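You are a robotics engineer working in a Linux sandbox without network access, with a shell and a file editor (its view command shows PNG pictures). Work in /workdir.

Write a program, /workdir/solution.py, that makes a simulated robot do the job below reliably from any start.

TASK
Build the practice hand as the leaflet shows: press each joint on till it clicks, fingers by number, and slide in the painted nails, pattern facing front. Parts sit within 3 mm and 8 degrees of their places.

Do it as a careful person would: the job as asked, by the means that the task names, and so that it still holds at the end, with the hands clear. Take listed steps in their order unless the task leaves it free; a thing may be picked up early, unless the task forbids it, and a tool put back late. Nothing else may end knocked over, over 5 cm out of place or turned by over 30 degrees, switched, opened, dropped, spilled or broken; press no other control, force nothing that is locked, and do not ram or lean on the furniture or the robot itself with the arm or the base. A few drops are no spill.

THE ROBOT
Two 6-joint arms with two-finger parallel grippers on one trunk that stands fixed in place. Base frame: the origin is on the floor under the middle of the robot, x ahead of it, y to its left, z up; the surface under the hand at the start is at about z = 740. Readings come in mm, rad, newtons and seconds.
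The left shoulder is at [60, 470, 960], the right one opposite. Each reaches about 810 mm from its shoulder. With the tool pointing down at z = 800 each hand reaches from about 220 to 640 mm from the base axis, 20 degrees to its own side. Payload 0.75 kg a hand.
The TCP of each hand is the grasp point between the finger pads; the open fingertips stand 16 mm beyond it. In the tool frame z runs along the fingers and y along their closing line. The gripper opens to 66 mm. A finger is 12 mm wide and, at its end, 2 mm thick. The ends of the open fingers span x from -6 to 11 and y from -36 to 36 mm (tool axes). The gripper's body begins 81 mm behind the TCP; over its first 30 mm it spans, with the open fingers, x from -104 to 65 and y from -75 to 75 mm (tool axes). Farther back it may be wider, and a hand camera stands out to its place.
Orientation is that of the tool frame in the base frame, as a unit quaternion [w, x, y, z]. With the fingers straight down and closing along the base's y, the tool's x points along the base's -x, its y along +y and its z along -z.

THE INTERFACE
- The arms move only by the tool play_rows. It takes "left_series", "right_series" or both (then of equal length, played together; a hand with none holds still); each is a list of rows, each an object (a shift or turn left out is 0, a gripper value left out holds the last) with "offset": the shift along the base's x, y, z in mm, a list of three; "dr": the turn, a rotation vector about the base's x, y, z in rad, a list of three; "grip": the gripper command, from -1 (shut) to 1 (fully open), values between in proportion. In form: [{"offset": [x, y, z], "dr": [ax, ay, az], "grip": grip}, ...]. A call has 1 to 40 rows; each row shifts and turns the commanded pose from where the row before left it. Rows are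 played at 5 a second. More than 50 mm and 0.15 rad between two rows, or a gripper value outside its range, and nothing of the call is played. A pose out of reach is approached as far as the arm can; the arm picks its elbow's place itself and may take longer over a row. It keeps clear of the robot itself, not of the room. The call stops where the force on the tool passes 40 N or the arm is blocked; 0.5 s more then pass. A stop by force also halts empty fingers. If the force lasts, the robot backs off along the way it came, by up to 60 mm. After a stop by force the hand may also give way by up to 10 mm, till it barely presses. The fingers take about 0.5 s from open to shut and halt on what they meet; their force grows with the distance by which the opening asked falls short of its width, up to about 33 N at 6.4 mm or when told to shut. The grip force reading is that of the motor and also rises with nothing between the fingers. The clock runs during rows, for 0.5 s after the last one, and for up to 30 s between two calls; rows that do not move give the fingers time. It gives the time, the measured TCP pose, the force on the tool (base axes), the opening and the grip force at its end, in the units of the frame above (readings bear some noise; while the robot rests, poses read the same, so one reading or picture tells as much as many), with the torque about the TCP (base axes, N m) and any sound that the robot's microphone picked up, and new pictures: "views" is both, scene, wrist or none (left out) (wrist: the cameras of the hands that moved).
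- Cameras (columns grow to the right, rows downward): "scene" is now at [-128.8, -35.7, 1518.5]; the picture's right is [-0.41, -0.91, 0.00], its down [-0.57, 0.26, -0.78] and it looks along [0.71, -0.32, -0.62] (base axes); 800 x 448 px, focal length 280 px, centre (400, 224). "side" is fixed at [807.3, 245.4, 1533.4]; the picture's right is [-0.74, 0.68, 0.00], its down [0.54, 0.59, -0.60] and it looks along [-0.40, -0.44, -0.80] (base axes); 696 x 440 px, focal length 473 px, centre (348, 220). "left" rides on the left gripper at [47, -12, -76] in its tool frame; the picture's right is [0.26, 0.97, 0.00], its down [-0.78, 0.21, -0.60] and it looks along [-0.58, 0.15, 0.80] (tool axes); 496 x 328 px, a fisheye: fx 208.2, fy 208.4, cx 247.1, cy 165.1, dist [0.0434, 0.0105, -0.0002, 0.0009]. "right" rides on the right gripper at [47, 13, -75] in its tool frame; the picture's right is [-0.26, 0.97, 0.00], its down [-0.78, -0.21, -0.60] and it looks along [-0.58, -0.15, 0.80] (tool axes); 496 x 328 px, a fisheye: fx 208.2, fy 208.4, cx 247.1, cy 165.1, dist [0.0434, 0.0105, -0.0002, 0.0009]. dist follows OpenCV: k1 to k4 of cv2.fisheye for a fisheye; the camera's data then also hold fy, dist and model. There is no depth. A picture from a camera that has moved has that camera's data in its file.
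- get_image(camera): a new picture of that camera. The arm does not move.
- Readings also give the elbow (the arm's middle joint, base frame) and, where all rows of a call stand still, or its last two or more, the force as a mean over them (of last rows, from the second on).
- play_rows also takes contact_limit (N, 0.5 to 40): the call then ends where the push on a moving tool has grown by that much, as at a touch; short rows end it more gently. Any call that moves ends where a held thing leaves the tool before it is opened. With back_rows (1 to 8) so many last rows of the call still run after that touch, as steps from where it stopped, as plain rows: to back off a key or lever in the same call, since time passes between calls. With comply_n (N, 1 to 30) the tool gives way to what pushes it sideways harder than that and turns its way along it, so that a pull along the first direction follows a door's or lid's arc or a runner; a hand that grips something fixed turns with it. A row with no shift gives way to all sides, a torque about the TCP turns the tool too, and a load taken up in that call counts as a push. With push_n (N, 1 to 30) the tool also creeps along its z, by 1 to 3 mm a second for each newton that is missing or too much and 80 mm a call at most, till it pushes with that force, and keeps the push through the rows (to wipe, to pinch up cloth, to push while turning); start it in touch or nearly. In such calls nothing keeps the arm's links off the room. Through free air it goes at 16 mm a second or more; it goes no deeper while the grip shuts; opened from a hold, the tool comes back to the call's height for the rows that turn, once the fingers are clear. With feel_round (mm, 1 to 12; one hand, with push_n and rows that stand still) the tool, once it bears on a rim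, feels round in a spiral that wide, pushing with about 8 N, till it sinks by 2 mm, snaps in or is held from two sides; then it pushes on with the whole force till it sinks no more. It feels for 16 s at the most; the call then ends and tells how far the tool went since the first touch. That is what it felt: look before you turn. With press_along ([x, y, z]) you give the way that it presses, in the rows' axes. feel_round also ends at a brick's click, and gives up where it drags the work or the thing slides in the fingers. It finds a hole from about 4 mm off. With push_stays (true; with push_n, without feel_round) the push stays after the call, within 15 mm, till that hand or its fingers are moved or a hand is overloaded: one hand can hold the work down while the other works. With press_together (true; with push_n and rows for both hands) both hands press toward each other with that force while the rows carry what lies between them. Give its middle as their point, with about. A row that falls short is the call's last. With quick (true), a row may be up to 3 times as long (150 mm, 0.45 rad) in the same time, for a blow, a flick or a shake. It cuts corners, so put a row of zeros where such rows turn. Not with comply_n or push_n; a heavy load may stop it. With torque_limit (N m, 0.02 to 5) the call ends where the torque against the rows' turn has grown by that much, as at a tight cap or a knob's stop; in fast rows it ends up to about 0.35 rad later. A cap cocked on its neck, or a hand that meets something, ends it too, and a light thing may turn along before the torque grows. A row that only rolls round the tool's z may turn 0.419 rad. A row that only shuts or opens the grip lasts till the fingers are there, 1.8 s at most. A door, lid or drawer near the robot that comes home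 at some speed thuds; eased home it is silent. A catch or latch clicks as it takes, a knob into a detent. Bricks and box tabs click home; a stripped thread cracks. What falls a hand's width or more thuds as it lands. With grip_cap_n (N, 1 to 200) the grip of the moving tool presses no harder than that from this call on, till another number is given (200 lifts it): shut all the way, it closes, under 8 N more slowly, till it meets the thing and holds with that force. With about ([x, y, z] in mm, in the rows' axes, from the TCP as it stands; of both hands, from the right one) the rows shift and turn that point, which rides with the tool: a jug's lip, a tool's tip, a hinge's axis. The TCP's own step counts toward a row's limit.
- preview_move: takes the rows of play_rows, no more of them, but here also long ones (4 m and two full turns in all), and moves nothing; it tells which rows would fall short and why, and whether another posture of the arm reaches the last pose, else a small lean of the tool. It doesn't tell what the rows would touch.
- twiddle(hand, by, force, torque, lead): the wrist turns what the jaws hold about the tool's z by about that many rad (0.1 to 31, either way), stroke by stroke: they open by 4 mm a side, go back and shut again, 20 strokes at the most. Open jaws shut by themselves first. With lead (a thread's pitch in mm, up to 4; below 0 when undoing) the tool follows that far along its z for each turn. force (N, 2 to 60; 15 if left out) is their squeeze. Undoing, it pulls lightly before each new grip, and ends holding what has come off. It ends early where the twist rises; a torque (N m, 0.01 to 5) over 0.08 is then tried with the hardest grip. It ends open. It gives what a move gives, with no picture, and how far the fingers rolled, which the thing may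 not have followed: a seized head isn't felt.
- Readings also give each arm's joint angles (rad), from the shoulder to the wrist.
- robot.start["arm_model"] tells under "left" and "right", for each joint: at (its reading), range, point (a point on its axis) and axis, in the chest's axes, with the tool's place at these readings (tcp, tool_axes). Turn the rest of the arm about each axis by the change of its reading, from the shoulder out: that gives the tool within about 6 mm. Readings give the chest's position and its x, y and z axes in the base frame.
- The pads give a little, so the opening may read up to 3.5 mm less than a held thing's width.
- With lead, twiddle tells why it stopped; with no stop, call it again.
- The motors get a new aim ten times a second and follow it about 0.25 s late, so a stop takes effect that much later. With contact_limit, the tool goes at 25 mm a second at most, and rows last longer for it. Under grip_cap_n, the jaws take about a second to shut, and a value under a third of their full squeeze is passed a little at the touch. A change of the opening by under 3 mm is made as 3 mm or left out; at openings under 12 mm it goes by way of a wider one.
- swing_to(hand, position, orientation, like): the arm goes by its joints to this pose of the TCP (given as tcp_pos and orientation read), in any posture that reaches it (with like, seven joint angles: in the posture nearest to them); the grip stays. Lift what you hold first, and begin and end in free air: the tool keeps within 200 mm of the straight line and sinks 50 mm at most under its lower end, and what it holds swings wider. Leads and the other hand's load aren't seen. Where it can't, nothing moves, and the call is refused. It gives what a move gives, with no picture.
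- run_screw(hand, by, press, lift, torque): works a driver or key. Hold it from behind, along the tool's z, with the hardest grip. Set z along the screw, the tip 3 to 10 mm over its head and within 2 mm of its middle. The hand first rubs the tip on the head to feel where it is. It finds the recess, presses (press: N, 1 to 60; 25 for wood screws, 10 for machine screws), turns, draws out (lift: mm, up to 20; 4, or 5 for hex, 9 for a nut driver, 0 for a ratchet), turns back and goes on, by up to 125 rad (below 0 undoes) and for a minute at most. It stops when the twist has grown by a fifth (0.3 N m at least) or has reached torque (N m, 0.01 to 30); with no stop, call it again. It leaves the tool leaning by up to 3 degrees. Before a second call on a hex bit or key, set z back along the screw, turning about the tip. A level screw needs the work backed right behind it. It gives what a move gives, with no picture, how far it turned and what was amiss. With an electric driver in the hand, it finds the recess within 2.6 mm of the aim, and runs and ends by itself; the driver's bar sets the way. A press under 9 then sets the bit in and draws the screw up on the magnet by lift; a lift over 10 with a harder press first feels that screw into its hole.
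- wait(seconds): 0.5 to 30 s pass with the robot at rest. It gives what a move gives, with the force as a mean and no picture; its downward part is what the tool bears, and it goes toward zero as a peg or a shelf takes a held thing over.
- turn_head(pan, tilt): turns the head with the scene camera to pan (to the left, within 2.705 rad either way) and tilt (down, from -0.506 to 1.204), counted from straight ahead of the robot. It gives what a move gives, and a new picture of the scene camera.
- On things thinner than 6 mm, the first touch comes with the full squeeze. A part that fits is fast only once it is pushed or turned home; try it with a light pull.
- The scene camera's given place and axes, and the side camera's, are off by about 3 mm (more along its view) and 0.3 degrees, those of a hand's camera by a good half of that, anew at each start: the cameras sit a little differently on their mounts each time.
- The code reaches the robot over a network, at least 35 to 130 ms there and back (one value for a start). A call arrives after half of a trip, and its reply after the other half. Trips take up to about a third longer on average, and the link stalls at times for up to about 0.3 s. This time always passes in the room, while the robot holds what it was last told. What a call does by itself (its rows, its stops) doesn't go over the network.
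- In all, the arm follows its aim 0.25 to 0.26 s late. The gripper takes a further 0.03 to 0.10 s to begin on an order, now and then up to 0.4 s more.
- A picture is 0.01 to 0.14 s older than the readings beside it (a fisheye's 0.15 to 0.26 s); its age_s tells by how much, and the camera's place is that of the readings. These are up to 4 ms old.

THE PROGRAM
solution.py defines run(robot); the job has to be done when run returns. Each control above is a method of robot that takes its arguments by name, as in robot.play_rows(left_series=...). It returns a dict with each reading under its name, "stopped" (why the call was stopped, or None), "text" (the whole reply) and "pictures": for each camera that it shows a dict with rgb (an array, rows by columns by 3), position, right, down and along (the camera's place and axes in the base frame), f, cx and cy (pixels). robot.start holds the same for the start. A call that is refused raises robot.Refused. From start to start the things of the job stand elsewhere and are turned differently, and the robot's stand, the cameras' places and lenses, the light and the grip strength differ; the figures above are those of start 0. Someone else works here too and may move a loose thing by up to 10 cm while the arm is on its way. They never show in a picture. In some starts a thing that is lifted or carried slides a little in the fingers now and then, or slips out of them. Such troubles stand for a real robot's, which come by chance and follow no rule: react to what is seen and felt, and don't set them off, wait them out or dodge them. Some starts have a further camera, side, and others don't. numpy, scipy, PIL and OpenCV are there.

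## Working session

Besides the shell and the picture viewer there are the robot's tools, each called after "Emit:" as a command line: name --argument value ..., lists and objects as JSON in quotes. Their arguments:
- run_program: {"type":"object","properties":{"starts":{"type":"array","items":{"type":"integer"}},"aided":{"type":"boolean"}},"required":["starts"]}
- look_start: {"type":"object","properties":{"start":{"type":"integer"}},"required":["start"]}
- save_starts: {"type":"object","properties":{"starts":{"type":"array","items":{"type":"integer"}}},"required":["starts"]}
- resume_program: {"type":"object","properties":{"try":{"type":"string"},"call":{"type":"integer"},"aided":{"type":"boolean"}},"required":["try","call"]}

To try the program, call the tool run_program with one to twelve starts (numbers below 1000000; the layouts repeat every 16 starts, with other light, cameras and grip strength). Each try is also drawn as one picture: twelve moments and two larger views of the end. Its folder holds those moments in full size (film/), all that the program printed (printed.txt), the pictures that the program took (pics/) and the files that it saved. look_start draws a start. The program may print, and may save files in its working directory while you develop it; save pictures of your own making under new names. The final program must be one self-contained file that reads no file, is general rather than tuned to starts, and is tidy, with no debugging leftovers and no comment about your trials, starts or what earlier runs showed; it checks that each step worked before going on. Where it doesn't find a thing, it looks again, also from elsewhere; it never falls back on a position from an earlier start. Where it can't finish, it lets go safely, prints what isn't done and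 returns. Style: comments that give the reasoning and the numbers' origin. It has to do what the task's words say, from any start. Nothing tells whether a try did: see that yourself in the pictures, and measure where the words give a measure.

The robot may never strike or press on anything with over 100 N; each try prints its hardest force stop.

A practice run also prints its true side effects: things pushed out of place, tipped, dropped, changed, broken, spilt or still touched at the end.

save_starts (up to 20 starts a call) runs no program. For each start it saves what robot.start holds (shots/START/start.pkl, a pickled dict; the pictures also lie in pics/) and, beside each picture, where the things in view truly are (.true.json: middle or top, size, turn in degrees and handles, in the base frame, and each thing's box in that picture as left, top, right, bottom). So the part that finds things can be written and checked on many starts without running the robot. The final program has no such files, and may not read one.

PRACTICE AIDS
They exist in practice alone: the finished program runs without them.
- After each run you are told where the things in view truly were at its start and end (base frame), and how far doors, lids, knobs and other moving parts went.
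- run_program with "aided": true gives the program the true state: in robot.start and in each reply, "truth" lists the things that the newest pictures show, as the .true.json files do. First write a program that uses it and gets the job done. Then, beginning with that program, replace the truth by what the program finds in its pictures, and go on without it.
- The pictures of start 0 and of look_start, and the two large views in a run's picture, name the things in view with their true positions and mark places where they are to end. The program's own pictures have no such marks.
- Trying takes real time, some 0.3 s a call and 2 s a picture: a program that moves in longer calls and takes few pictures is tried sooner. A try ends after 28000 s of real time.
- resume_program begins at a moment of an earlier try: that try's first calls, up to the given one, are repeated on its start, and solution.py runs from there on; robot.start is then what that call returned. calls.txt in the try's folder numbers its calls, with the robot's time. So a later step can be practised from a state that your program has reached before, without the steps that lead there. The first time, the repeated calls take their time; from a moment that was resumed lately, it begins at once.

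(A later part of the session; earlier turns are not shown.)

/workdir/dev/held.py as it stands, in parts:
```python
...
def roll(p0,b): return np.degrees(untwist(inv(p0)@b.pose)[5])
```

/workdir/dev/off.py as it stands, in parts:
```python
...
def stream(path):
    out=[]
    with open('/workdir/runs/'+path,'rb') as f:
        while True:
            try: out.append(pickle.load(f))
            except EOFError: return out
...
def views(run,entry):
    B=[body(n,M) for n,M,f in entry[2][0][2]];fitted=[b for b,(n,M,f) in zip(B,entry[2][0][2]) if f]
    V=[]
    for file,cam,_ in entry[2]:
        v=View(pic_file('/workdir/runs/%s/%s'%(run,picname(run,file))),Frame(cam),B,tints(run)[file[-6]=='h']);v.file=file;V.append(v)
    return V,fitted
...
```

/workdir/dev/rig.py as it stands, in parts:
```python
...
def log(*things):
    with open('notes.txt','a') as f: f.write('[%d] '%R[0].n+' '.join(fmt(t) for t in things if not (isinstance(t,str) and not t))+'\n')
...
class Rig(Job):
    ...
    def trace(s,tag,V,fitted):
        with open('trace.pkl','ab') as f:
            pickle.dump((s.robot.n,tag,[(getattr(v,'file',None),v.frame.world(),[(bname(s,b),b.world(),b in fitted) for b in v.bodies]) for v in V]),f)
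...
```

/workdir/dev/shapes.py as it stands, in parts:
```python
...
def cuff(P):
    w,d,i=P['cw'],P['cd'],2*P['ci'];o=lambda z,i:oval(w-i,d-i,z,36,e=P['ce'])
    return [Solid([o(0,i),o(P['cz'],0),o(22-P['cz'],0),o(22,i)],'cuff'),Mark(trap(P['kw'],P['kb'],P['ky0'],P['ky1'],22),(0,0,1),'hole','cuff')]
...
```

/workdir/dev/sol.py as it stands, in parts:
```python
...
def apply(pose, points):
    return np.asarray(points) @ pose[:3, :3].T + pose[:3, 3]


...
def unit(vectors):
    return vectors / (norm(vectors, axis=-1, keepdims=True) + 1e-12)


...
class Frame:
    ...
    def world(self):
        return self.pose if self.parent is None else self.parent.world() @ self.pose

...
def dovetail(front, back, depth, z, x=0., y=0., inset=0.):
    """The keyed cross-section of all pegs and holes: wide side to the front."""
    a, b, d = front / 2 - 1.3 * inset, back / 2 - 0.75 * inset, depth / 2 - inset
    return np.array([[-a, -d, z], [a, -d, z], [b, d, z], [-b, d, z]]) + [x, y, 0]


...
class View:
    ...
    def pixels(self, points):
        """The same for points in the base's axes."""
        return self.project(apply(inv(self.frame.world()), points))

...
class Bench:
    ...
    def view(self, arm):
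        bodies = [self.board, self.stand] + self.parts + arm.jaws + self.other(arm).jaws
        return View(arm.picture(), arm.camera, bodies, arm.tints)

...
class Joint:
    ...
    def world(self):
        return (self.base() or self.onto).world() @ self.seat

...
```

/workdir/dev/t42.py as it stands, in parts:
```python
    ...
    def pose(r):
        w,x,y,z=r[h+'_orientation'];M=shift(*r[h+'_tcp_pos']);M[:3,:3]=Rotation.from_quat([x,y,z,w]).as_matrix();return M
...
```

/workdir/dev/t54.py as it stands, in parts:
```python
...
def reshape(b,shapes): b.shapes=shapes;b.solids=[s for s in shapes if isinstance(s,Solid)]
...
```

```bash
cd /workdir; cat src/b_shapes.py; grep -n "cuff" runs/063_start20*/notes.txt | grep -i "found\|DROPPED" | head -50
```

```text
# ---------------------------------------------------------------- shapes

# Typical colours of the surfaces. They only decide which colour difference marks an edge.
PAINT = {'skin': (200, 150, 118), 'white': (205, 203, 200), 'board': (72, 84, 92), 'table': (145, 145, 150),
         'black': (55, 53, 55), 'steel': (105, 108, 112), 'green': (110, 150, 110), 'hole': (30, 25, 22),
         'robot': (32, 32, 33), 'room': (170, 168, 168), 'grey': (165, 167, 170), 'orange': (190, 80, 45),
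         'blue': (75, 135, 185), 'pink': (190, 85, 135), 'purple': (90, 45, 135)}
INK = {name: i for i, name in enumerate(PAINT)}


class Solid:
    """A convex solid lofted through rings of equally many points."""

    def __init__(self, rings, paint, ends=(True, True), drawn=True):
        rings = np.array(rings, float)
        self.rings, self.paint, self.drawn = rings, INK[paint], drawn
        self.points = rings.reshape(-1, 3)
        self.middle = (self.points.min(0) + self.points.max(0)) / 2
        self.radius = norm(self.points - self.middle, axis=1).max()
        ahead = np.roll(rings, -1, 1)
        caps = [np.cross(rings[i] - rings[i].mean(0), ahead[i] - rings[i].mean(0)).sum(0) for i in (0, -1)]
        normals = unit(np.vstack([np.cross(ahead[1:] - rings[:-1], rings[1:] - ahead[:-1]).reshape(-1, 3),
                                  -caps[0], caps[1]]))
        self.normals = normals * np.sign(normals[-1] @ (rings[-1].mean(0) - rings[0].mean(0)))
        self.offsets = (self.points @ self.normals.T).max(0)
        # An edge is two points and the two faces that meet there. An end that
        # merges into another solid has no rim.
        corner = np.arange(len(self.points)).reshape(rings.shape[:2])
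        face = corner[:-1]
        cap = np.full((1, rings.shape[1]), face.size)
        around = np.stack([corner, np.roll(corner, -1, 1), np.vstack([cap, face]), np.vstack([face, cap + 1])], -1)
        along = np.stack([corner[:-1], corner[1:], np.roll(face, 1, 1), face], -1)
        around = around[(0 if ends[0] else 1):(None if ends[1] else -1)]
        self.edges = np.vstack([around.reshape(-1, 4), along.reshape(-1, 4)])

    def outline(self, eye):
        """The edges between a face that looks at the eye and one that looks away."""
        facing = self.normals @ eye > self.offsets
        return self.edges[(facing[self.edges[:, 2]] != facing[self.edges[:, 3]]) & self.drawn, :2]

    def hit(self, eye, rays):
        """How far each ray goes till it enters the solid."""
        depth = np.full(len(rays), np.inf)
        to_middle = self.middle - eye
        ahead = rays @ to_middle
        near = np.nonzero((to_middle @ to_middle - ahead ** 2 < self.radius ** 2) & (ahead > -self.radius))[0]
        if len(near):
            slope = rays[near] @ self.normals.T
            entering = slope <= -1e-9
            cut = (self.offsets - self.normals @ eye) / np.where(entering, slope, np.maximum(slope, 1e-9))
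            first, last = np.where(entering, cut, -np.inf).max(1), np.where(entering, np.inf, cut).min(1)
            depth[near] = np.where((first < last) & (first > 0), first, np.inf)
        return depth

    def distance(self, points):
        """A lower bound of each point's distance; below 0 inside."""
        return (points @ self.normals.T - self.offsets).max(-1)

    def cloud(self, pitch):
        """Points on the surface, about pitch apart."""
        rings = np.concatenate([self.rings[:1].mean(1, keepdims=True) + 0 * self.rings[:1], self.rings,
                                self.rings[-1:].mean(1, keepdims=True) + 0 * self.rings[:1]])
        for _ in range(2):
            rings = np.concatenate([np.linspace(a, b, int(norm(b - a, axis=1).max() / pitch) + 2)
                                    for a, b in zip(rings, rings[1:])])
            rings = np.swapaxes(np.concatenate([rings, rings[:, :1]], 1), 0, 1)
        points = rings.reshape(-1, 3)
        return points[np.unique(np.round(points / pitch), axis=0, return_index=True)[1]]


class Mark:
    """A patch of another colour on a surface; its corners go anticlockwise, seen from outside."""

    def __init__(self, points, normal, inner, outer, closed=True):
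        self.points = np.array(points, float)
        self.normal = np.broadcast_to(np.array(normal, float), self.points.shape)
        self.inner, self.outer = INK[inner], INK[outer]
        corner = np.arange(len(self.points))
        self.edges = np.c_[corner, np.roll(corner, -1)][:None if closed else -1]

    def outline(self, eye):
        return self.edges[((unit(eye - self.points) * self.normal).sum(1) > 0.25)[self.edges[:, 0]]]


class Frame:
    """Something with a pose in its parent's axes and, mostly, shapes."""

    def __init__(self, pose, parent=None, shapes=()):
        self.pose, self.parent, self.shapes = pose, parent, list(shapes)
        self.solids = [shape for shape in self.shapes if isinstance(shape, Solid)]
        self.clouds = {}
        self.home = None    # the pose that it keeps near to, while it is held or fast on its parent

    def cloud(self, pitch):
        """Points on its solids, leaving out those as large as the board."""
        if pitch not in self.clouds:
            self.clouds[pitch] = np.vstack([solid.cloud(pitch) for solid in self.solids if solid.radius < 250])
        return self.clouds[pitch]

    def world(self):
        return self.pose if self.parent is None else self.parent.world() @ self.pose

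    def chain(self):
        return [self] + (self.parent.chain() if self.parent else [])

    def attach(self, parent):
        """Rides with another parent from now on, without moving."""
        pose = self.world()
        self.pose, self.parent = (pose if parent is None else inv(parent.world()) @ pose), parent


def oval(width, depth, z, power=2., x=0., count=24):
    """A level ring; the higher the power, the squarer it is."""
    angle = (np.arange(count) + 0.5) * 2 * np.pi / count
    ring = np.c_[np.cos(angle), np.sin(angle)]
    # The corners stand out a little, so that the polygon is as wide as the oval on average.
    ring = np.sign(ring) * np.abs(ring) ** (2 / power) * [width / 2, depth / 2] / np.cos(np.pi / count) ** 0.66
    return np.c_[ring + [x, 0], np.full(count, z)]


def dovetail(front, back, depth, z, x=0., y=0., inset=0.):
    """The keyed cross-section of all pegs and holes: wide side to the front."""
    a, b, d = front / 2 - 1.3 * inset, back / 2 - 0.75 * inset, depth / 2 - inset
    return np.array([[-a, -d, z], [a, -d, z], [b, d, z], [-b, d, z]]) + [x, y, 0]


def oblong(x0, x1, y0, y1, z):
    return [[x0, y0, z], [x1, y0, z], [x1, y1, z], [x0, y1, z]]


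def block(x0, x1, y0, y1, z0, z1, paint, drawn=True):
    return Solid([oblong(x0, x1, y0, y1, z0), oblong(x0, x1, y0, y1, z1)], paint, drawn=drawn)


# The kit. Each part's origin is the middle of its foot, with z up and y to the back.
# The sizes are those of the product, measured in close pictures of its parts.
COLOUR = {1: 'grey', 2: 'orange', 3: 'blue', 4: 'pink', 5: 'purple'}    # of label and nail, from the leaflet
FINGER_LENGTH = {1: 27.8, 2: 43.7, 3: 52.5, 4: 47.7, 5: 34.6}           # without the peg
PALM_SEAT = {1: (-73.2, 0., 52.1), **{n: ((n - 3.5) * 25.5, 0., 85.1) for n in (2, 3, 4, 5)}}
POCKET = shift(0, -4.1, 14)                                             # a nail's seat in its tip
PEG_HEIGHT, BOARD_THICKNESS = 9., 8.
TABLE = 740.                                                            # from the robot's description
# The board's fittings, from its middle: two rows of keyed holders, for fingers and for tips, and the nails' rack.
HOLDERS = [(110. + 40 * k, y, 0.) for y in (-68., -5.) for k in range(5)]
RACK_SLOTS = [(110. + 40 * k, 62., 2.) for k in range(5)]


def peg(x, z):
    rings = [dovetail(9, 5.1, 6.4, z + up, x, 0, inset) for up, inset in ((0, 0), (7.2, 0), (PEG_HEIGHT, 0.9))]
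    return Solid(rings, 'white')


def board_shapes():
    """The table, the board, the rack and the holders; x runs to the right and y to the back."""
    holders = [Solid([dovetail(7.8, 3.9, 5.1, z, x, y) for z in (2.5, 6.1)], 'white', ends=(False, True))
               for x, y, _ in HOLDERS]
    holders.append(block(-178.4, -162.4, 40, 50, 0, 10, 'white', drawn=False))    # the palm's
    return [block(-900, 900, -500, 600, -30, -BOARD_THICKNESS, 'table', drawn=False),
            block(-299.1, 299.1, -104.8, 104.3, -BOARD_THICKNESS, 0, 'board'),
            block(93.2, 287, 53.1, 73, 0, 11.6, 'white')] + holders


def stand_shapes():
    return [Solid([oval(d, d, z, count=48) for d, z in ((114.5, 0), (114.5, 15.1), (109.6, 17))], 'black'),
            Solid([dovetail(23.2, 12, 10.5, z, inset=inset) for z, inset in ((17, 0), (58, 0), (60, 1.5))], 'steel')]


def cuff_shapes():
    rings = [oval(57.1 - inset, 41.3 - inset, z, 2.24, count=36)
             for z, inset in ((0, 1.8), (1.8, 0), (20, 0), (21.7, 1.8))]
    return [Solid(rings, 'green'), Mark(dovetail(25.2, 16.3, 12.5, 21.7), UP, 'hole', 'green')]


def label(x, y, z, radius, n, bend=1e4):
    """The numbered dot on a front that curves back with the radius bend."""
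    angle = np.arange(20) * np.pi / 10
    round_by = radius * np.cos(angle) / bend
    points = np.c_[x + bend * np.sin(round_by), y + bend * (1 - np.cos(round_by)), z + radius * np.sin(angle)]
    return Mark(points, np.c_[np.sin(round_by), -np.cos(round_by), 0 * angle], COLOUR[n] if n > 1 else 'white', 'skin')


def palm_shapes():
    rings = [oval(*ring, count=32) for ring in (
        (54, 36.9, 0, 2), (56.2, 37.3, 11.4, 2), (91, 31.6, 41.3, 3.6), (100.6, 27, 62.4, 4.4),
        (102.6, 25.2, 81.7, 4.4), (99.7, 21.4, 85.1, 4.4))]
    ball = [oval(32.1, 29.4, 21.8, x=-33.9), oval(21.6, 20.5, 38.4, x=-67), oval(20.7, 19.8, 52.1, x=-73.2)]
    return ([Solid(rings[1:], 'skin', ends=(False, True)), Solid(rings[:2], 'skin', ends=(True, False)),
             Solid(ball, 'skin', ends=(False, True)), label(-62.2, -13.6, 38.2, 5.9, 1)]
            + [peg(x, z) for x, _, z in PALM_SEAT.values()]
            + [label(PALM_SEAT[n][0], -13.8, 74.6, 5.9, n) for n in (2, 3, 4, 5)])


def socket():
    return Mark(dovetail(11.3, 7, 7.6, 0)[::-1], -UP, 'hole', 'skin')


def finger_shapes(n):
    length = FINGER_LENGTH[n]
    return [Solid([oval(18.5, 17.8, 0, 2.15), oval(17.7, 16.6, length, 2.15)], 'skin'), peg(0, length), socket(),
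            label(0, -9.3, 0.55 * length, 6, n, bend=9.4)]


def tip_shapes():
    def behind_bed(width, depth, y, z):
        """The part of an oval that lies behind the nail bed, which is flat at y = -2."""
        start = -np.arcsin(((2 + y) / (depth / 2)) ** (2.7 / 2))
        angle = np.linspace(start, np.pi - start, 15)
        ring = np.c_[np.cos(angle), np.sin(angle)]
        return np.c_[np.sign(ring) * np.abs(ring) ** (2 / 2.7) * [width / 2, depth / 2] + [0, y], np.full(15, z)]

    return [Solid([oval(*ring, 2.7) for ring in ((17.2, 16.9, 0), (17.8, 17.5, 11), (18.4, 17.5, 23.4))], 'skin'),
            Solid([behind_bed(*ring) for ring in ((18.4, 17.5, 0, 23.4), (17, 16.4, 0, 29), (13.7, 12.4, 0.3, 33),
                                                  (8.6, 6.9, 0.6, 35.3))], 'skin', ends=(False, True)), socket(),
            Mark(np.roll(oblong(-7.1, 7.1, -6.2, -3.5, 23.4), 1, 0), (0, -0.6, 0.8), 'hole', 'skin', False)]


def nail_shapes(n):
    """A shell that is hollow behind, in three strips; its foot is rounded and its free end tapers."""
    def section(x):
        foot, top = {5.9: (3.9, 21.5), 4.75: (0.7, 38)}.get(abs(x), (0, 38))
        return [[x, 1.6 * (x / 6) ** 2 + y, z] for y, z in ((-0.95, foot), (-0.65, foot), (-0.65, top), (-0.95, top))]

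    return [Solid([section(x) for x in strip], COLOUR[n], (strip[0] < -2, strip[2] > 2))
            for strip in ((-5.9, -4.75, -2), (-2, 0, 2), (2, 4.75, 5.9))]


def jaw_shapes(side):
    """A jaw is a pointed wedge; its pad lies at y = 0. The sizes are from its silhouettes."""
    rings = [oblong(x0, x1, side * inner, side * outer, z) for z, x0, x1, inner, outer in (
        (-81, -28, 29, 5.7, 29), (-52, -28, 29, 4.6, 27), (-15, -15, 17, 3.1, 14), (5, -5.5, 11, 1.2, 5.8),
        (16, 0.5, 7.5, 0.3, 2))]
    return [Solid(rings[:3], 'robot', drawn=False), Solid(rings[2:], 'robot', drawn=False)]
runs/063_start200/notes.txt:18:[36] found cuff [476.  151.8 758.6]
runs/063_start200/notes.txt:64:[72] DROPPED cuff u=0.73 [501.5 -10.4 876.7]
runs/063_start200/notes.txt:72:[83] found cuff [375.1  37.4 750.7]
runs/063_start200/notes.txt:81:[94] DROPPED cuff u=0.24 [423.   28.6 804.1]
runs/063_start200/notes.txt:89:[106] found cuff [378.   40.1 750.7]
runs/063_start201/notes.txt:18:[36] found cuff [491.6 122.4 758.7]
runs/063_start201/notes.txt:65:[72] DROPPED cuff u=0.64 [513.3  -7.5 866.1]
runs/063_start201/notes.txt:73:[83] found cuff [387.   23.8 750.7]
runs/063_start201/notes.txt:82:[94] DROPPED cuff u=0.66 [517.3 -10.5 866. ]
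runs/063_start201/notes.txt:90:[105] found cuff [388.6  24.9 750.8]
runs/063_start202/notes.txt:18:[36] found cuff [480.8 158.5 758.7]
runs/063_start202/notes.txt:64:[72] DROPPED cuff u=0.47 [449.9  15.9 837.4]
runs/063_start202/notes.txt:72:[84] found cuff [340.3  29.2 750.6]
runs/063_start202/notes.txt:81:[94] DROPPED cuff u=0.92 [549.7 -37.3 886.9]
runs/063_start202/notes.txt:89:[104] found cuff [440.6   7.9 758.6]
runs/063_start203/notes.txt:18:[36] found cuff [485.1  74.5 758.7]
runs/063_start203/notes.txt:53:[57] DROPPED cuff u=0.93 [555.  -42.1 881.3]
runs/063_start203/notes.txt:62:[67] found cuff [559.9  49.9 769. ] lying
runs/063_start203/notes.txt:84:[94] found cuff [560.   51.4 769.5] lying
runs/063_start203/notes.txt:92:[104] found cuff [559.8  51.6 769.7] lying
runs/063_start203/notes.txt:112:[131] DROPPED cuff u=0.37 [426.9  62.2 816.1]
runs/063_start203/notes.txt:120:[143] found cuff [338.1 108.5 750.6]
runs/063_start204/notes.txt:18:[36] found cuff [505.7  72.6 758.7]
runs/063_start204/notes.txt:53:[57] DROPPED cuff u=0.81 [545.5 -30.2 876.5]
runs/063_start204/notes.txt:61:[67] found cuff [538.3 116.  758.8]
runs/063_start204/notes.txt:83:[99] found cuff [367.5  72.4 750.3]
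runs/063_start204/notes.txt:92:[109] DROPPED cuff u=0.31 [434.8  45.5 818.8]
runs/063_start204/notes.txt:100:[121] found cuff [372.1  70.3 750.5]
runs/063_start205/notes.txt:18:[36] found cuff [480.5  54.1 758.8]
runs/063_start205/notes.txt:67:[76] found cuff [ 324.2 -145.8  750.5]
runs/063_start205/notes.txt:76:[87] DROPPED cuff u=0.94 [545.3 -40.8 895. ]
runs/063_start205/notes.txt:84:[97] found cuff [442.4 -52.  758.8]
runs/063_start205/notes.txt:93:[107] DROPPED cuff u=0.82 [540.4 -38.2 891.5]
runs/063_start205/notes.txt:101:[117] found cuff [451.5 -51.8 758.9]
```

```bash
cd /workdir/dev; cat > t134.py <<'E'
from off import *
import glob
def band(view,cuff):
    eye=apply(inv(cuff.world()),view.frame.world()[:3,3]);z=cuff.length*(eye[Z]>0)
    out=[]
    for w in (-.5,0,.5,1,1.5,2,2.5,3,4):
        c=dovetail(25.2,16.3,12.5,z,inset=-w);P=np.linspace(c,np.roll(c,-1,0),12)[2:-2]
        px=view.pixels(apply(cuff.world(),P.reshape(-1,3))).astype(np.float32)
        out.append(np.log(cv2.remap(view.image.mean(2),px[None],None,cv2.INTER_LINEAR)[0]+5).reshape(8,4).mean(0))
    out=np.array(out);return out-out[-1],abs(unit(eye-[0,0,z])[Z]),norm(eye)
if __name__=='__main__':
  for run in sorted(glob.glob('/workdir/runs/06[013]_*'))+sorted(glob.glob('/workdir/runs/05[6-9]_*')):
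    run=run.split('/')[-1]
    if not os.path.exists('/workdir/runs/%s/trace.pkl'%run): continue
    for e in stream(run+'/trace.pkl'):
        if e[1]=='locate' and len(e[2])==1 and any(n=='cuff' and f for n,M,f in e[2][0][2]):
            try: V,F=views(run,e)
            except Exception as x: print(run,x);break
            c=F[0]
            if c.pose[2,3]>775: continue
            o,f,d=band(V[0],c);print(run,e[0],'z%.0f face %.2f d%.0f'%(c.pose[2,3],f,d),' '.join('%5.2f'%x for x in np.median(o,1)[:-1]),'|',o[3].round(2),o[4].round(2))
E
python t134.py
```

```text
060_start28 47 z748 face 0.48 d123 -0.73 -0.45 -0.14 -0.00  0.02  0.01  0.00  0.00 | [ 0.01  0.01 -0.01 -0.17] [ 0.03  0.03  0.   -0.08]
060_start28 56 z768 face 0.20 d98 -0.53 -0.37 -0.16 -0.06 -0.03 -0.01  0.01  0.01 | [ 0.06 -0.14  0.02 -0.19] [ 0.05 -0.07  0.02 -0.13]
060_start30 46 z748 face 0.83 d134 -0.83 -0.37 -0.08  0.01  0.02  0.01  0.01  0.01 | [-0.02  0.02 -0.    0.02] [0.02 0.02 0.02 0.02]
060_start30 53 z769 face 0.69 d103 -0.68 -0.26  0.00  0.05  0.04  0.03  0.02  0.02 | [0.   0.05 0.04 0.06] [0.03 0.04 0.03 0.04]
060_start30 55 z765 face 0.69 d103 -0.90 -0.37 -0.08 -0.01  0.00  0.00  0.00  0.00 | [-0.03 -0.04  0.   -0.  ] [ 0.01 -0.04  0.01 -0.  ]
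060_start30 63 z741 face 0.52 d125 -0.96 -0.54 -0.17 -0.02 -0.01 -0.01 -0.00 -0.00 | [-0.03 -0.02 -0.02 -0.16] [-0.01  0.    0.01 -0.07]
060_start30 70 z761 face 0.20 d99 -0.71 -0.42 -0.18 -0.07 -0.03 -0.01 -0.00 -0.00 | [ 0.01 -0.11 -0.02 -0.23] [ 0.01 -0.07  0.   -0.17]
060_start31 46 z748 face 0.80 d131 -1.18 -0.59 -0.14 -0.00  0.01 -0.00 -0.00 -0.00 | [ 0.   -0.03 -0.    0.01] [-0.01  0.01  0.01  0.01]
060_start31 53 z766 face 0.68 d104 -1.04 -0.46 -0.02  0.06  0.05  0.03  0.03  0.02 | [0.01 0.01 0.12 0.1 ] [0.   0.02 0.09 0.09]
060_start31 55 z761 face 0.68 d104 -0.70 -0.42 -0.07  0.01  0.01  0.01  0.00  0.00 | [ 0.02  0.   -0.03  0.02] [ 0.02  0.02 -0.03  0.01]
060_start31 64 z741 face 0.52 d122 -1.03 -0.58 -0.15 -0.01 -0.00  0.01 -0.00 -0.00 | [-0.01  0.01 -0.   -0.1 ] [-0.01  0.02  0.01 -0.02]
060_start31 71 z759 face 0.20 d100 -0.77 -0.42 -0.20 -0.08 -0.03 -0.01  0.00 -0.00 | [ 0.01 -0.13 -0.02 -0.27] [-0.   -0.05  0.01 -0.19]
060_start36 46 z748 face 0.71 d123 -1.09 -0.50 -0.09 -0.00 -0.01 -0.01 -0.00  0.00 | [-0.   -0.06  0.    0.04] [-0.01 -0.01 -0.01  0.03]
060_start36 53 z767 face 0.47 d101 -1.05 -0.51 -0.11 -0.00  0.00 -0.00 -0.00 -0.00 | [-0.01 -0.02  0.01  0.01] [-0.02  0.01 -0.01  0.03]
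060_start36 55 z763 face 0.48 d101 -0.89 -0.43 -0.07  0.01  0.00  0.00  0.00 -0.00 | [ 0.01 -0.04  0.01  0.01] [ 0.01  0.   -0.01  0.01]
060_start36 64 z741 face 0.53 d123 -1.05 -0.62 -0.12 -0.00  0.00  0.01  0.00  0.00 | [-0.    0.03  0.   -0.13] [-0.02  0.03  0.02 -0.01]
060_start36 71 z762 face 0.22 d97 -0.88 -0.35 -0.07 -0.03 -0.02 -0.01  0.00  0.01 | [-0.01 -0.19  0.04 -0.05] [-0.01 -0.06  0.03 -0.02]
061_start46 46 z748 face 0.83 d135 -0.97 -0.44 -0.07  0.02  0.02  0.01  0.01  0.00 | [-0.    0.03  0.02  0.04] [0.03 0.01 0.02 0.02]
061_start46 53 z768 face 0.68 d104 -0.98 -0.33 -0.00  0.03  0.02  0.01  0.01  0.01 | [-0.02  0.03  0.04  0.04] [-0.    0.01  0.02  0.02]
061_start46 55 z764 face 0.69 d104 -1.10 -0.42 -0.05 -0.01 -0.00 -0.00  0.00  0.00 | [-0.02 -0.    0.02 -0.01] [ 0.   -0.01  0.02 -0.  ]
061_start46 63 z741 face 0.50 d121 -1.19 -0.57 -0.13  0.00  0.00 -0.00 -0.00 -0.00 | [ 0.01  0.   -0.   -0.15] [-0.    0.01  0.01 -0.05]
061_start46 70 z760 face 0.22 d98 -0.47 -0.20 -0.09 -0.04  0.01  0.01  0.01  0.01 | [-0.09 -0.06  0.03 -0.01] [ 0.03 -0.01  0.02  0.  ]
061_start47 46 z748 face 0.81 d132 -0.97 -0.50 -0.18 -0.03 -0.00 -0.00 -0.00 -0.00 | [-0.02 -0.07 -0.04 -0.  ] [ 0.   -0.02 -0.01  0.02]
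061_start47 53 z766 face 0.69 d105 -0.91 -0.41 -0.06  0.04  0.05  0.04  0.03  0.02 | [-0.   -0.04  0.08  0.1 ] [ 0.01 -0.    0.08  0.09]
061_start47 55 z759 face 0.69 d105 -0.75 -0.39 -0.08  0.01  0.01  0.01  0.01  0.00 | [ 0.01 -0.11  0.01  0.01] [ 0.02 -0.03  0.01  0.02]
061_start47 64 z741 face 0.52 d120 -0.90 -0.51 -0.20 -0.05 -0.01 -0.01 -0.01 -0.00 | [-0.04 -0.05 -0.05 -0.18] [-0.01 -0.01 -0.   -0.09]
061_start47 71 z759 face 0.15 d99 -0.99 -0.57 -0.30 -0.14 -0.05 -0.01 -0.00  0.00 | [-0.   -0.06 -0.21 -0.97] [ 0.01 -0.04 -0.06 -0.78]
061_start48 47 z748 face 0.99 d143 -0.85 -0.48 -0.17 -0.02  0.01  0.01  0.01  0.00 | [-0.03  0.   -0.01 -0.06] [ 0.01  0.01  0.03 -0.  ]
061_start48 58 z764 face 0.98 d111 -1.04 -0.43 -0.08  0.01  0.01  0.00  0.00  0.00 | [0.   0.01 0.04 0.  ] [0.01 0.01 0.05 0.01]
061_start48 61 z763 face 0.98 d111 -0.74 -0.37 -0.09 -0.01  0.00 -0.00  0.00  0.00 | [-0.01 -0.01 -0.02  0.03] [ 0.01 -0.01 -0.01  0.03]
061_start48 69 z740 face 0.61 d127 -0.81 -0.41 -0.16 -0.04 -0.01 -0.00 -0.01 -0.00 | [-0.03 -0.04 -0.04 -0.07] [-0.01 -0.    0.   -0.01]
061_start48 76 z758 face 0.35 d102 -0.71 -0.38 -0.15 -0.03  0.00 -0.00 -0.00 -0.00 | [ 0.   -0.05 -0.01 -0.17] [-0.    0.01  0.01 -0.1 ]
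061_start55 46 z748 face 0.93 d138 -0.89 -0.41 -0.12 -0.01  0.01  0.00  0.00 -0.00 | [-0.03 -0.   -0.01  0.  ] [-0.01  0.01 -0.    0.02]
061_start55 53 z766 face 0.86 d107 -0.99 -0.44 -0.11 -0.03 -0.03 -0.02 -0.02 -0.01 | [-0.02 -0.03 -0.03 -0.02] [-0.03 -0.03 -0.03 -0.01]
061_start55 55 z762 face 0.86 d107 -0.75 -0.33 -0.04  0.02  0.01  0.01  0.01  0.01 | [0.06 0.02 0.02 0.  ] [0.04 0.01 0.01 0.01]
061_start55 64 z740 face 0.53 d120 -1.14 -0.67 -0.13  0.00  0.01  0.00 -0.00 -0.00 | [ 0.    0.02  0.   -0.06] [-0.01  0.02  0.01  0.01]
061_start55 71 z761 face 0.18 d95 -0.95 -0.51 -0.24 -0.09 -0.03  0.00 -0.00  0.00 | [ 0.02 -0.14 -0.03 -0.3 ] [ 0.01 -0.07  0.   -0.22]
061_start61 46 z748 face 1.00 d140 -0.85 -0.47 -0.14 -0.01  0.01  0.01  0.00  0.00 | [ 0.   -0.01 -0.04 -0.01] [0.   0.01 0.02 0.02]
061_start61 53 z767 face 0.99 d105 -1.02 -0.49 -0.09 -0.00 -0.01 -0.01 -0.01 -0.00 | [-0.01 -0.02  0.02  0.01] [-0.02 -0.03  0.02  0.  ]
061_start61 56 z762 face 0.99 d106 -0.76 -0.38 -0.07 -0.01 -0.01 -0.01 -0.01 -0.00 | [ 0.02 -0.02 -0.02 -0.01] [ 0.01 -0.01 -0.02 -0.01]
061_start61 65 z740 face 0.54 d125 -0.91 -0.50 -0.12 -0.01  0.00 -0.01 -0.00 -0.00 | [-0.    0.01 -0.01 -0.18] [-0.01  0.01  0.01 -0.06]
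061_start61 72 z761 face 0.23 d99 -0.46 -0.25 -0.13 -0.05 -0.00 -0.00  0.01  0.00 | [-0.1  -0.14  0.02  0.  ] [-0.02 -0.06  0.01  0.01]
061_start74 46 z748 face 0.93 d138 -1.03 -0.46 -0.10 -0.00  0.00 -0.00 -0.00 -0.00 | [ 0.   -0.   -0.01  0.01] [ 0.01  0.02  0.   -0.  ]
061_start74 53 z767 face 0.87 d105 -0.91 -0.37 -0.03  0.02  0.02  0.01  0.01  0.00 | [ 0.04  0.01  0.07 -0.01] [ 0.03  0.    0.05 -0.02]
061_start74 55 z759 face 0.87 d106 -0.72 -0.40 -0.09 -0.02 -0.03 -0.02 -0.02 -0.01 | [-0.01 -0.03 -0.02 -0.01] [-0.   -0.03 -0.03 -0.02]
061_start74 64 z741 face 0.50 d124 -1.09 -0.60 -0.17 -0.02 -0.00 -0.01 -0.00 -0.00 | [-0.01 -0.01 -0.02 -0.23] [-0.01  0.    0.   -0.11]
061_start74 71 z759 face 0.22 d99 -0.73 -0.39 -0.20 -0.07 -0.03 -0.00  0.00  0.01 | [-0.01 -0.12  0.03 -0.2 ] [ 0.01 -0.07  0.02 -0.14]
063_start200 46 z748 face 0.93 d138 -1.15 -0.56 -0.11  0.02  0.01  0.00 -0.00 -0.00 | [0.02 0.05 0.02 0.03] [0.   0.02 0.01 0.03]
063_start200 53 z767 face 0.86 d106 -1.13 -0.46 -0.00  0.04  0.03  0.02  0.02  0.01 | [0.04 0.03 0.09 0.04] [0.03 0.01 0.06 0.02]
063_start200 55 z761 face 0.86 d106 -0.85 -0.46 -0.02  0.02  0.00  0.00 -0.00  0.00 | [-0.    0.01  0.09  0.04] [-0.02 -0.    0.06  0.01]
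063_start200 64 z740 face 0.52 d123 -1.01 -0.54 -0.11  0.01  0.01  0.00  0.00  0.00 | [ 0.01  0.03  0.01 -0.12] [ 0.    0.02  0.01 -0.03]
063_start200 71 z761 face 0.21 d100 -0.63 -0.42 -0.27 -0.10 -0.04 -0.00  0.00  0.01 | [-0.08 -0.2   0.03 -0.13] [ 0.01 -0.09  0.02 -0.08]
063_start200 86 z740 face 0.61 d129 -1.05 -0.55 -0.15 -0.00  0.00  0.00 -0.00 -0.00 | [ 0.    0.01 -0.   -0.08] [-0.    0.02  0.01 -0.  ]
063_start200 93 z759 face 0.37 d101 -0.95 -0.51 -0.13 -0.00  0.01  0.00  0.00  0.00 | [ 0.01 -0.02  0.03 -0.2 ] [ 0.    0.02  0.02 -0.1 ]
063_start200 108 z740 face 0.61 d126 -1.10 -0.54 -0.21 -0.02  0.00  0.00 -0.00  0.00 | [ 0.01  0.01 -0.05 -0.12] [ 0.    0.02  0.01 -0.03]
063_start200 115 z760 face 0.34 d101 -0.86 -0.52 -0.15 -0.01  0.01  0.00 -0.00  0.00 | [ 0.01 -0.02  0.02 -0.17] [-0.    0.03  0.02 -0.07]
063_start201 46 z748 face 0.93 d139 -1.24 -0.60 -0.06  0.02 -0.00 -0.01 -0.01 -0.01 | [ 0.02  0.03 -0.01  0.01] [-0.01  0.03 -0.   -0.01]
063_start201 53 z767 face 0.87 d105 -1.10 -0.41 -0.01  0.04  0.03  0.03  0.03  0.02 | [ 0.08  0.06  0.03 -0.02] [ 0.05  0.06  0.02 -0.02]
063_start201 55 z761 face 0.87 d105 -0.72 -0.33 -0.04  0.02  0.01  0.01  0.01  0.01 | [ 0.03  0.02  0.01 -0.03] [ 0.01  0.02  0.01 -0.03]
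063_start201 64 z740 face 0.51 d121 -0.94 -0.56 -0.16 -0.01 -0.00 -0.01 -0.00 -0.00 | [-0.   -0.   -0.03 -0.14] [-0.01  0.01  0.01 -0.05]
063_start201 71 z761 face 0.20 d98 -0.72 -0.45 -0.15 -0.04 -0.01  0.00  0.00 -0.00 | [ 0.   -0.06 -0.03 -0.27] [ 0.   -0.01 -0.   -0.19]
063_start201 86 z740 face 0.52 d122 -1.04 -0.56 -0.13 -0.01 -0.00 -0.01 -0.01 -0.00 | [-0.01  0.01 -0.01 -0.22] [-0.01  0.01  0.   -0.09]
063_start201 93 z762 face 0.20 d99 -0.80 -0.47 -0.23 -0.11 -0.06 -0.03 -0.01  0.00 | [-0.01 -0.2  -0.02 -0.23] [-0.01 -0.1   0.01 -0.16]
063_start201 108 z740 face 0.51 d123 -0.99 -0.56 -0.14 -0.00  0.00 -0.00  0.00  0.00 | [-0.    0.01 -0.01 -0.17] [-0.01  0.01  0.01 -0.06]
063_start201 115 z759 face 0.19 d99 -0.72 -0.45 -0.14 -0.03 -0.00  0.00  0.00  0.00 | [ 0.01 -0.04 -0.02 -0.25] [ 0.   -0.01  0.01 -0.18]
063_start202 46 z748 face 0.93 d135 -1.05 -0.46 -0.08 -0.00  0.00 -0.01 -0.01 -0.00 | [-0.    0.04 -0.01 -0.  ] [-0.    0.02  0.01 -0.01]
063_start202 53 z764 face 0.87 d106 -1.02 -0.44 -0.05  0.03  0.02  0.01  0.01  0.01 | [ 0.05  0.02  0.03 -0.03] [ 0.04  0.03  0.01 -0.05]
063_start202 55 z755 face 0.87 d106 -0.90 -0.40 -0.07 -0.01 -0.02 -0.02  0.00  0.01 | [-0.01  0.02  0.   -0.03] [-0.02  0.01 -0.03 -0.03]
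063_start202 64 z741 face 0.52 d125 -1.22 -0.67 -0.14  0.01  0.00 -0.01 -0.00 -0.00 | [ 0.01  0.01  0.   -0.17] [-0.01  0.01  0.01 -0.05]
063_start202 71 z761 face 0.20 d100 -0.82 -0.45 -0.20 -0.06 -0.01  0.00  0.01  0.01 | [ 0.02 -0.13  0.01 -0.27] [ 0.01 -0.04  0.04 -0.19]
063_start202 86 z741 face 0.47 d119 -1.11 -0.65 -0.15  0.00  0.00 -0.00 -0.00 -0.00 | [-0.    0.01  0.01 -0.19] [-0.01  0.02  0.01 -0.05]
063_start202 93 z760 face 0.20 d99 -0.93 -0.47 -0.18 -0.04 -0.01  0.01  0.01  0.01 | [ 0.03 -0.07 -0.02 -0.32] [ 0.01 -0.03  0.03 -0.24]
063_start202 106 z748 face 0.48 d119 -1.01 -0.46 -0.12 -0.01  0.00  0.00  0.01  0.01 | [ 0.02 -0.03 -0.13  0.01] [ 0.03 -0.   -0.03  0.  ]
063_start202 113 z766 face 0.24 d101 -0.30 -0.07 -0.00  0.01  0.01  0.01  0.01  0.01 | [-0.17  0.01  0.01  0.05] [-0.07  0.01  0.02  0.03]
063_start203 47 z749 face 0.57 d127 -0.89 -0.49 -0.17 -0.00  0.04  0.03  0.02  0.01 | [ 0.05 -0.06 -0.18  0.06] [ 0.05  0.03 -0.02  0.04]
063_start203 56 z769 face 0.34 d100 -0.83 -0.39 -0.08  0.02  0.04  0.03  0.01  0.01 | [ 0.02  0.02 -0.14  0.09] [ 0.05  0.03 -0.04  0.08]
063_start203 106 z770 face 0.80 d125 -0.35 -0.17 -0.05 -0.01  0.01  0.00  0.00 -0.01 | [ 0.01 -0.02  0.   -0.01] [0.02 0.03 0.   0.  ]
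063_start203 115 z767 face 0.98 d110 -0.76 -0.35 -0.07 -0.00  0.00  0.00  0.00 -0.00 | [ 0.   -0.    0.01 -0.  ] [ 0.01 -0.01  0.01 -0.  ]
063_start203 123 z740 face 0.70 d130 -1.07 -0.48 -0.07  0.02  0.03  0.02  0.01  0.01 | [ 0.05 -0.01 -0.05  0.09] [ 0.03 -0.01  0.02  0.07]
063_start203 130 z760 face 0.46 d103 -1.00 -0.42 -0.10  0.02  0.02  0.02  0.02  0.01 | [ 0.02  0.01 -0.08  0.04] [0.04 0.02 0.   0.02]
063_start203 145 z740 face 0.68 d129 -1.03 -0.44 -0.07  0.04  0.03  0.02  0.01  0.00 | [ 0.06  0.01 -0.04  0.08] [0.04 0.01 0.02 0.07]
063_start203 152 z760 face 0.44 d103 -0.90 -0.41 -0.09  0.03  0.03  0.03  0.02  0.01 | [ 0.04  0.02 -0.08  0.05] [0.05 0.03 0.   0.03]
063_start204 47 z748 face 0.49 d125 -0.71 -0.41 -0.17 -0.03  0.01  0.01  0.01  0.01 | [-0.   -0.02 -0.04 -0.14] [ 0.03  0.03 -0.01 -0.07]
063_start204 56 z768 face 0.22 d100 -0.47 -0.29 -0.17 -0.01  0.01  0.02  0.01  0.01 | [ 0.03 -0.02  0.01 -0.21] [ 0.06  0.01  0.01 -0.16]
063_start204 70 z748 face 0.99 d143 -0.91 -0.68 -0.46 -0.35 -0.23 -0.08 -0.00  0.00 | [-0.43 -0.25 -0.27 -0.43] [-0.28 -0.13 -0.18 -0.31]
063_start204 77 z764 face 0.98 d110 -1.08 -0.60 -0.27 -0.24 -0.16 -0.04  0.01  0.00 | [-0.38 -0.11 -0.12 -0.36] [-0.2  -0.1  -0.12 -0.24]
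063_start204 79 z765 face 0.99 d111 -0.83 -0.57 -0.36 -0.32 -0.24 -0.07  0.00  0.00 | [-0.31 -0.16 -0.33 -0.43] [-0.2  -0.15 -0.28 -0.28]
063_start204 101 z739 face 0.49 d123 -0.87 -0.49 -0.27 -0.20 -0.12 -0.06 -0.02 -0.00 | [-0.25 -0.09 -0.15 -0.27] [-0.12 -0.02 -0.12 -0.25]
063_start204 108 z760 face 0.20 d101 -0.51 -0.40 -0.30 -0.22 -0.15 -0.10 -0.06 -0.02 | [-0.36 -0.29 -0.1  -0.15] [-0.21 -0.18 -0.04 -0.12]
063_start204 123 z740 face 0.60 d123 -0.91 -0.52 -0.33 -0.25 -0.15 -0.06 -0.02 -0.00 | [-0.33 -0.08 -0.17 -0.37] [-0.16 -0.01 -0.15 -0.34]
063_start204 130 z759 face 0.35 d104 -0.70 -0.44 -0.29 -0.18 -0.09 -0.04 -0.01  0.00 | [-0.18 -0.18 -0.12 -0.22] [-0.07 -0.07 -0.1  -0.17]
063_start205 46 z748 face 1.00 d140 -0.92 -0.50 -0.13  0.00  0.01 -0.00 -0.00 -0.00 | [ 0.01  0.02 -0.01 -0.  ] [0.01 0.01 0.03 0.01]
063_start205 53 z766 face 0.99 d106 -1.14 -0.62 -0.08  0.01 -0.00 -0.01 -0.01 -0.00 | [ 0.   -0.02  0.01  0.02] [-0.01 -0.02  0.    0.  ]
063_start205 56 z760 face 0.99 d110 -0.74 -0.32 -0.03  0.00 -0.01 -0.01 -0.00  0.00 | [ 0.03 -0.01 -0.03  0.02] [ 0.01 -0.02 -0.03  0.01]
063_start205 79 z740 face 0.63 d127 -1.11 -0.59 -0.14 -0.00  0.00  0.00  0.00  0.00 | [-0.    0.02 -0.   -0.07] [-0.01  0.02  0.01 -0.01]
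063_start205 86 z761 face 0.34 d98 -1.00 -0.49 -0.13  0.01  0.01  0.01  0.01  0.01 | [ 0.02 -0.    0.02 -0.1 ] [ 0.    0.03  0.02 -0.03]
063_start205 99 z749 face 0.64 d122 -0.99 -0.44 -0.10  0.00  0.01  0.00  0.00 -0.00 | [ 0.01  0.01 -0.03 -0.01] [ 0.01  0.02  0.02 -0.01]
063_start205 106 z766 face 0.38 d100 -0.71 -0.40 -0.10  0.01  0.02  0.01  0.01  0.01 | [-0.    0.04 -0.13  0.02] [ 0.02  0.05 -0.04  0.01]
063_start205 119 z748 face 0.45 d114 -0.86 -0.42 -0.12 -0.01  0.01  0.01 -0.00 -0.00 | [-0.   -0.01 -0.11  0.01] [ 0.01  0.01 -0.02 -0.  ]
063_start205 126 z768 face 0.11 d96 -0.40 -0.31 -0.21 -0.13 -0.10 -0.06 -0.03 -0.02 | [-0.16 -0.09 -0.22 -0.07] [-0.14 -0.06 -0.17 -0.01]
056_start49 44 z748 face 0.91 d139 -1.03 -0.51 -0.14 -0.02  0.01  0.00 -0.00 -0.00 | [-0.01 -0.02  0.03 -0.02] [ 0.01  0.01  0.02 -0.02]
056_start49 51 z765 face 0.86 d105 -0.97 -0.52 -0.12 -0.05 -0.04 -0.03 -0.03 -0.02 | [-0.01 -0.07 -0.07 -0.04] [-0.02 -0.05 -0.07 -0.04]
056_start49 53 z764 face 0.86 d106 -0.63 -0.34 -0.05 -0.01 -0.01 -0.01 -0.01 -0.01 | [ 0.02 -0.06  0.   -0.02] [ 0.01 -0.04 -0.   -0.02]
056_start49 62 z740 face 0.52 d120 -1.13 -0.62 -0.11  0.00  0.00 -0.01 -0.00 -0.00 | [ 0.01  0.02  0.   -0.04] [-0.02  0.01 -0.01  0.01]
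056_start49 69 z760 face 0.20 d98 -1.07 -0.55 -0.21 -0.07 -0.04 -0.01  0.00  0.00 | [ 0.02 -0.17  0.03 -0.28] [ 0.   -0.08  0.02 -0.18]
056_start67 44 z748 face 0.93 d138 -0.79 -0.41 -0.16 -0.03  0.00  0.00  0.00  0.00 | [-0.03 -0.02 -0.06 -0.04] [ 0.01  0.01 -0.02 -0.01]
056_start67 51 z766 face 0.86 d104 -0.81 -0.37 -0.06  0.02  0.03  0.02  0.02  0.01 | [ 0.05  0.03  0.   -0.01] [ 0.05  0.04  0.01 -0.01]
056_start67 53 z759 face 0.86 d105 -0.65 -0.34 -0.13 -0.04 -0.03 -0.03 -0.02 -0.01 | [-0.02 -0.06 -0.04 -0.04] [ 0.01 -0.04 -0.03 -0.04]
056_start67 62 z741 face 0.50 d122 -1.36 -0.78 -0.13  0.00 -0.01 -0.00 -0.01 -0.00 | [-0.    0.01  0.03 -0.15] [-0.02  0.01  0.01 -0.04]
056_start67 69 z762 face 0.21 d98 -1.11 -0.63 -0.18 -0.01  0.00  0.01  0.00  0.00 | [ 0.03 -0.04  0.02 -0.27] [ 0.01 -0.01  0.02 -0.17]
057_start41 44 z748 face 0.93 d137 -0.96 -0.46 -0.11 -0.00  0.00 -0.01 -0.01 -0.00 | [-0.   -0.   -0.03 -0.01] [ 0.    0.02 -0.   -0.  ]
057_start41 51 z770 face 0.84 d105 -0.82 -0.36 -0.05  0.04  0.04  0.03  0.03  0.02 | [ 0.09  0.05  0.03 -0.01] [ 0.08  0.06  0.02 -0.02]
057_start41 53 z760 face 0.84 d105 -0.60 -0.32 -0.07  0.01  0.01  0.01  0.01  0.01 | [ 0.01  0.01  0.   -0.03] [ 0.01  0.03  0.01 -0.03]
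057_start41 62 z740 face 0.51 d124 -0.95 -0.54 -0.16 -0.01  0.01  0.00 -0.00 -0.00 | [ 0.   -0.01 -0.02 -0.13] [-0.    0.01  0.02 -0.05]
057_start41 69 z759 face 0.20 d99 -0.72 -0.44 -0.14 -0.03  0.00 -0.01 -0.00 -0.00 | [ 0.01 -0.04 -0.01 -0.27] [ 0.    0.    0.   -0.19]
057_start42 44 z748 face 0.92 d137 -1.07 -0.46 -0.08  0.01 -0.00 -0.01 -0.01 -0.01 | [ 0.02  0.04 -0.01  0.01] [ 0.    0.04 -0.01 -0.01]
057_start42 51 z766 face 0.86 d106 -0.93 -0.38 -0.01  0.03  0.02  0.00 -0.00 -0.00 | [ 0.05  0.03  0.03 -0.02] [ 0.03  0.02  0.01 -0.03]
057_start42 53 z762 face 0.86 d107 -0.78 -0.50 -0.05  0.00 -0.01 -0.02 -0.01 -0.01 | [ 0.    0.01 -0.   -0.02] [ 0.   -0.01 -0.01 -0.02]
057_start42 62 z741 face 0.51 d126 -1.31 -0.70 -0.15  0.01  0.00 -0.00 -0.00  0.00 | [ 0.01  0.01  0.01 -0.16] [-0.    0.01  0.02 -0.06]
057_start42 69 z760 face 0.22 d99 -0.75 -0.43 -0.27 -0.04  0.01  0.00 -0.00 -0.00 | [-0.02 -0.06  0.03 -0.23] [-0.    0.01  0.02 -0.14]
058_start45 44 z748 face 0.99 d142 -0.81 -0.46 -0.18 -0.04 -0.00  0.00  0.00  0.00 | [-0.02 -0.03 -0.1  -0.05] [-0.    0.   -0.01  0.01]
058_start45 51 z765 face 0.99 d106 -0.98 -0.47 -0.11 -0.01 -0.01 -0.01 -0.01 -0.01 | [-0.02 -0.03 -0.   -0.  ] [-0.01 -0.03 -0.   -0.01]
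058_start45 54 z767 face 0.99 d107 -0.59 -0.37 -0.11 -0.01 -0.00 -0.00 -0.00  0.00 | [ 0.02 -0.04 -0.05  0.04] [ 0.02 -0.02 -0.02  0.03]
058_start45 63 z740 face 0.52 d125 -0.99 -0.52 -0.13 -0.01  0.00 -0.00  0.00  0.00 | [-0.    0.02 -0.01 -0.16] [-0.    0.01  0.01 -0.05]
058_start45 70 z760 face 0.18 d100 -0.62 -0.32 -0.09 -0.03 -0.03 -0.01 -0.01 -0.00 | [ 0.02 -0.24  0.02 -0.08] [ 0.   -0.14  0.01 -0.06]
058_start58 44 z748 face 0.91 d134 -1.16 -0.50 -0.12  0.01  0.02  0.01  0.01  0.00 | [-0.01  0.02  0.06 -0.02] [0.01 0.02 0.06 0.02]
058_start58 51 z768 face 0.86 d104 -1.22 -0.45 -0.02  0.06  0.05  0.04  0.03  0.02 | [0.04 0.08 0.1  0.04] [0.02 0.06 0.08 0.04]
058_start58 53 z763 face 0.87 d106 -0.83 -0.38 -0.06  0.02  0.02  0.01  0.01  0.01 | [0.05 0.02 0.02 0.01] [0.04 0.01 0.02 0.01]
058_start58 62 z741 face 0.53 d124 -1.15 -0.60 -0.20 -0.01  0.00  0.00 -0.00 -0.00 | [-0.    0.02 -0.03 -0.13] [-0.01  0.02  0.02 -0.03]
058_start58 69 z761 face 0.20 d100 -0.88 -0.52 -0.14 -0.03 -0.01 -0.00 -0.00 -0.00 | [ 0.02 -0.05 -0.01 -0.34] [-0.   -0.01  0.02 -0.25]
059_start26 46 z748 face 0.93 d139 -0.93 -0.45 -0.11 -0.00  0.00 -0.00 -0.00  0.00 | [ 0.01 -0.   -0.02 -0.  ] [ 0.01  0.01 -0.   -0.  ]
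059_start26 53 z766 face 0.87 d106 -0.88 -0.36 -0.05  0.01  0.01  0.00 -0.00 -0.00 | [ 0.05 -0.01  0.02 -0.01] [ 0.03 -0.    0.02 -0.02]
059_start26 55 z757 face 0.87 d106 -0.74 -0.40 -0.11 -0.02 -0.02 -0.02 -0.01 -0.01 | [-0.01 -0.01 -0.03 -0.02] [-0.01 -0.   -0.03 -0.03]
059_start26 64 z741 face 0.50 d121 -1.04 -0.57 -0.15 -0.02 -0.01 -0.01 -0.00  0.00 | [ 0.   -0.01 -0.02 -0.17] [-0.01  0.   -0.01 -0.08]
059_start26 71 z761 face 0.21 d99 -0.76 -0.41 -0.20 -0.08 -0.05 -0.02 -0.01 -0.00 | [-0.   -0.18  0.   -0.16] [-0.   -0.1  -0.   -0.11]
059_start27 47 z748 face 0.57 d126 -0.77 -0.37 -0.11  0.01  0.03  0.02  0.02  0.01 | [ 0.03 -0.01 -0.08  0.07] [ 0.04  0.02 -0.    0.05]
059_start27 58 z762 face 0.32 d101 -0.63 -0.35 -0.10  0.01  0.04  0.03  0.02  0.01 | [ 0.03 -0.01 -0.16  0.08] [ 0.07  0.01 -0.08  0.08]
```

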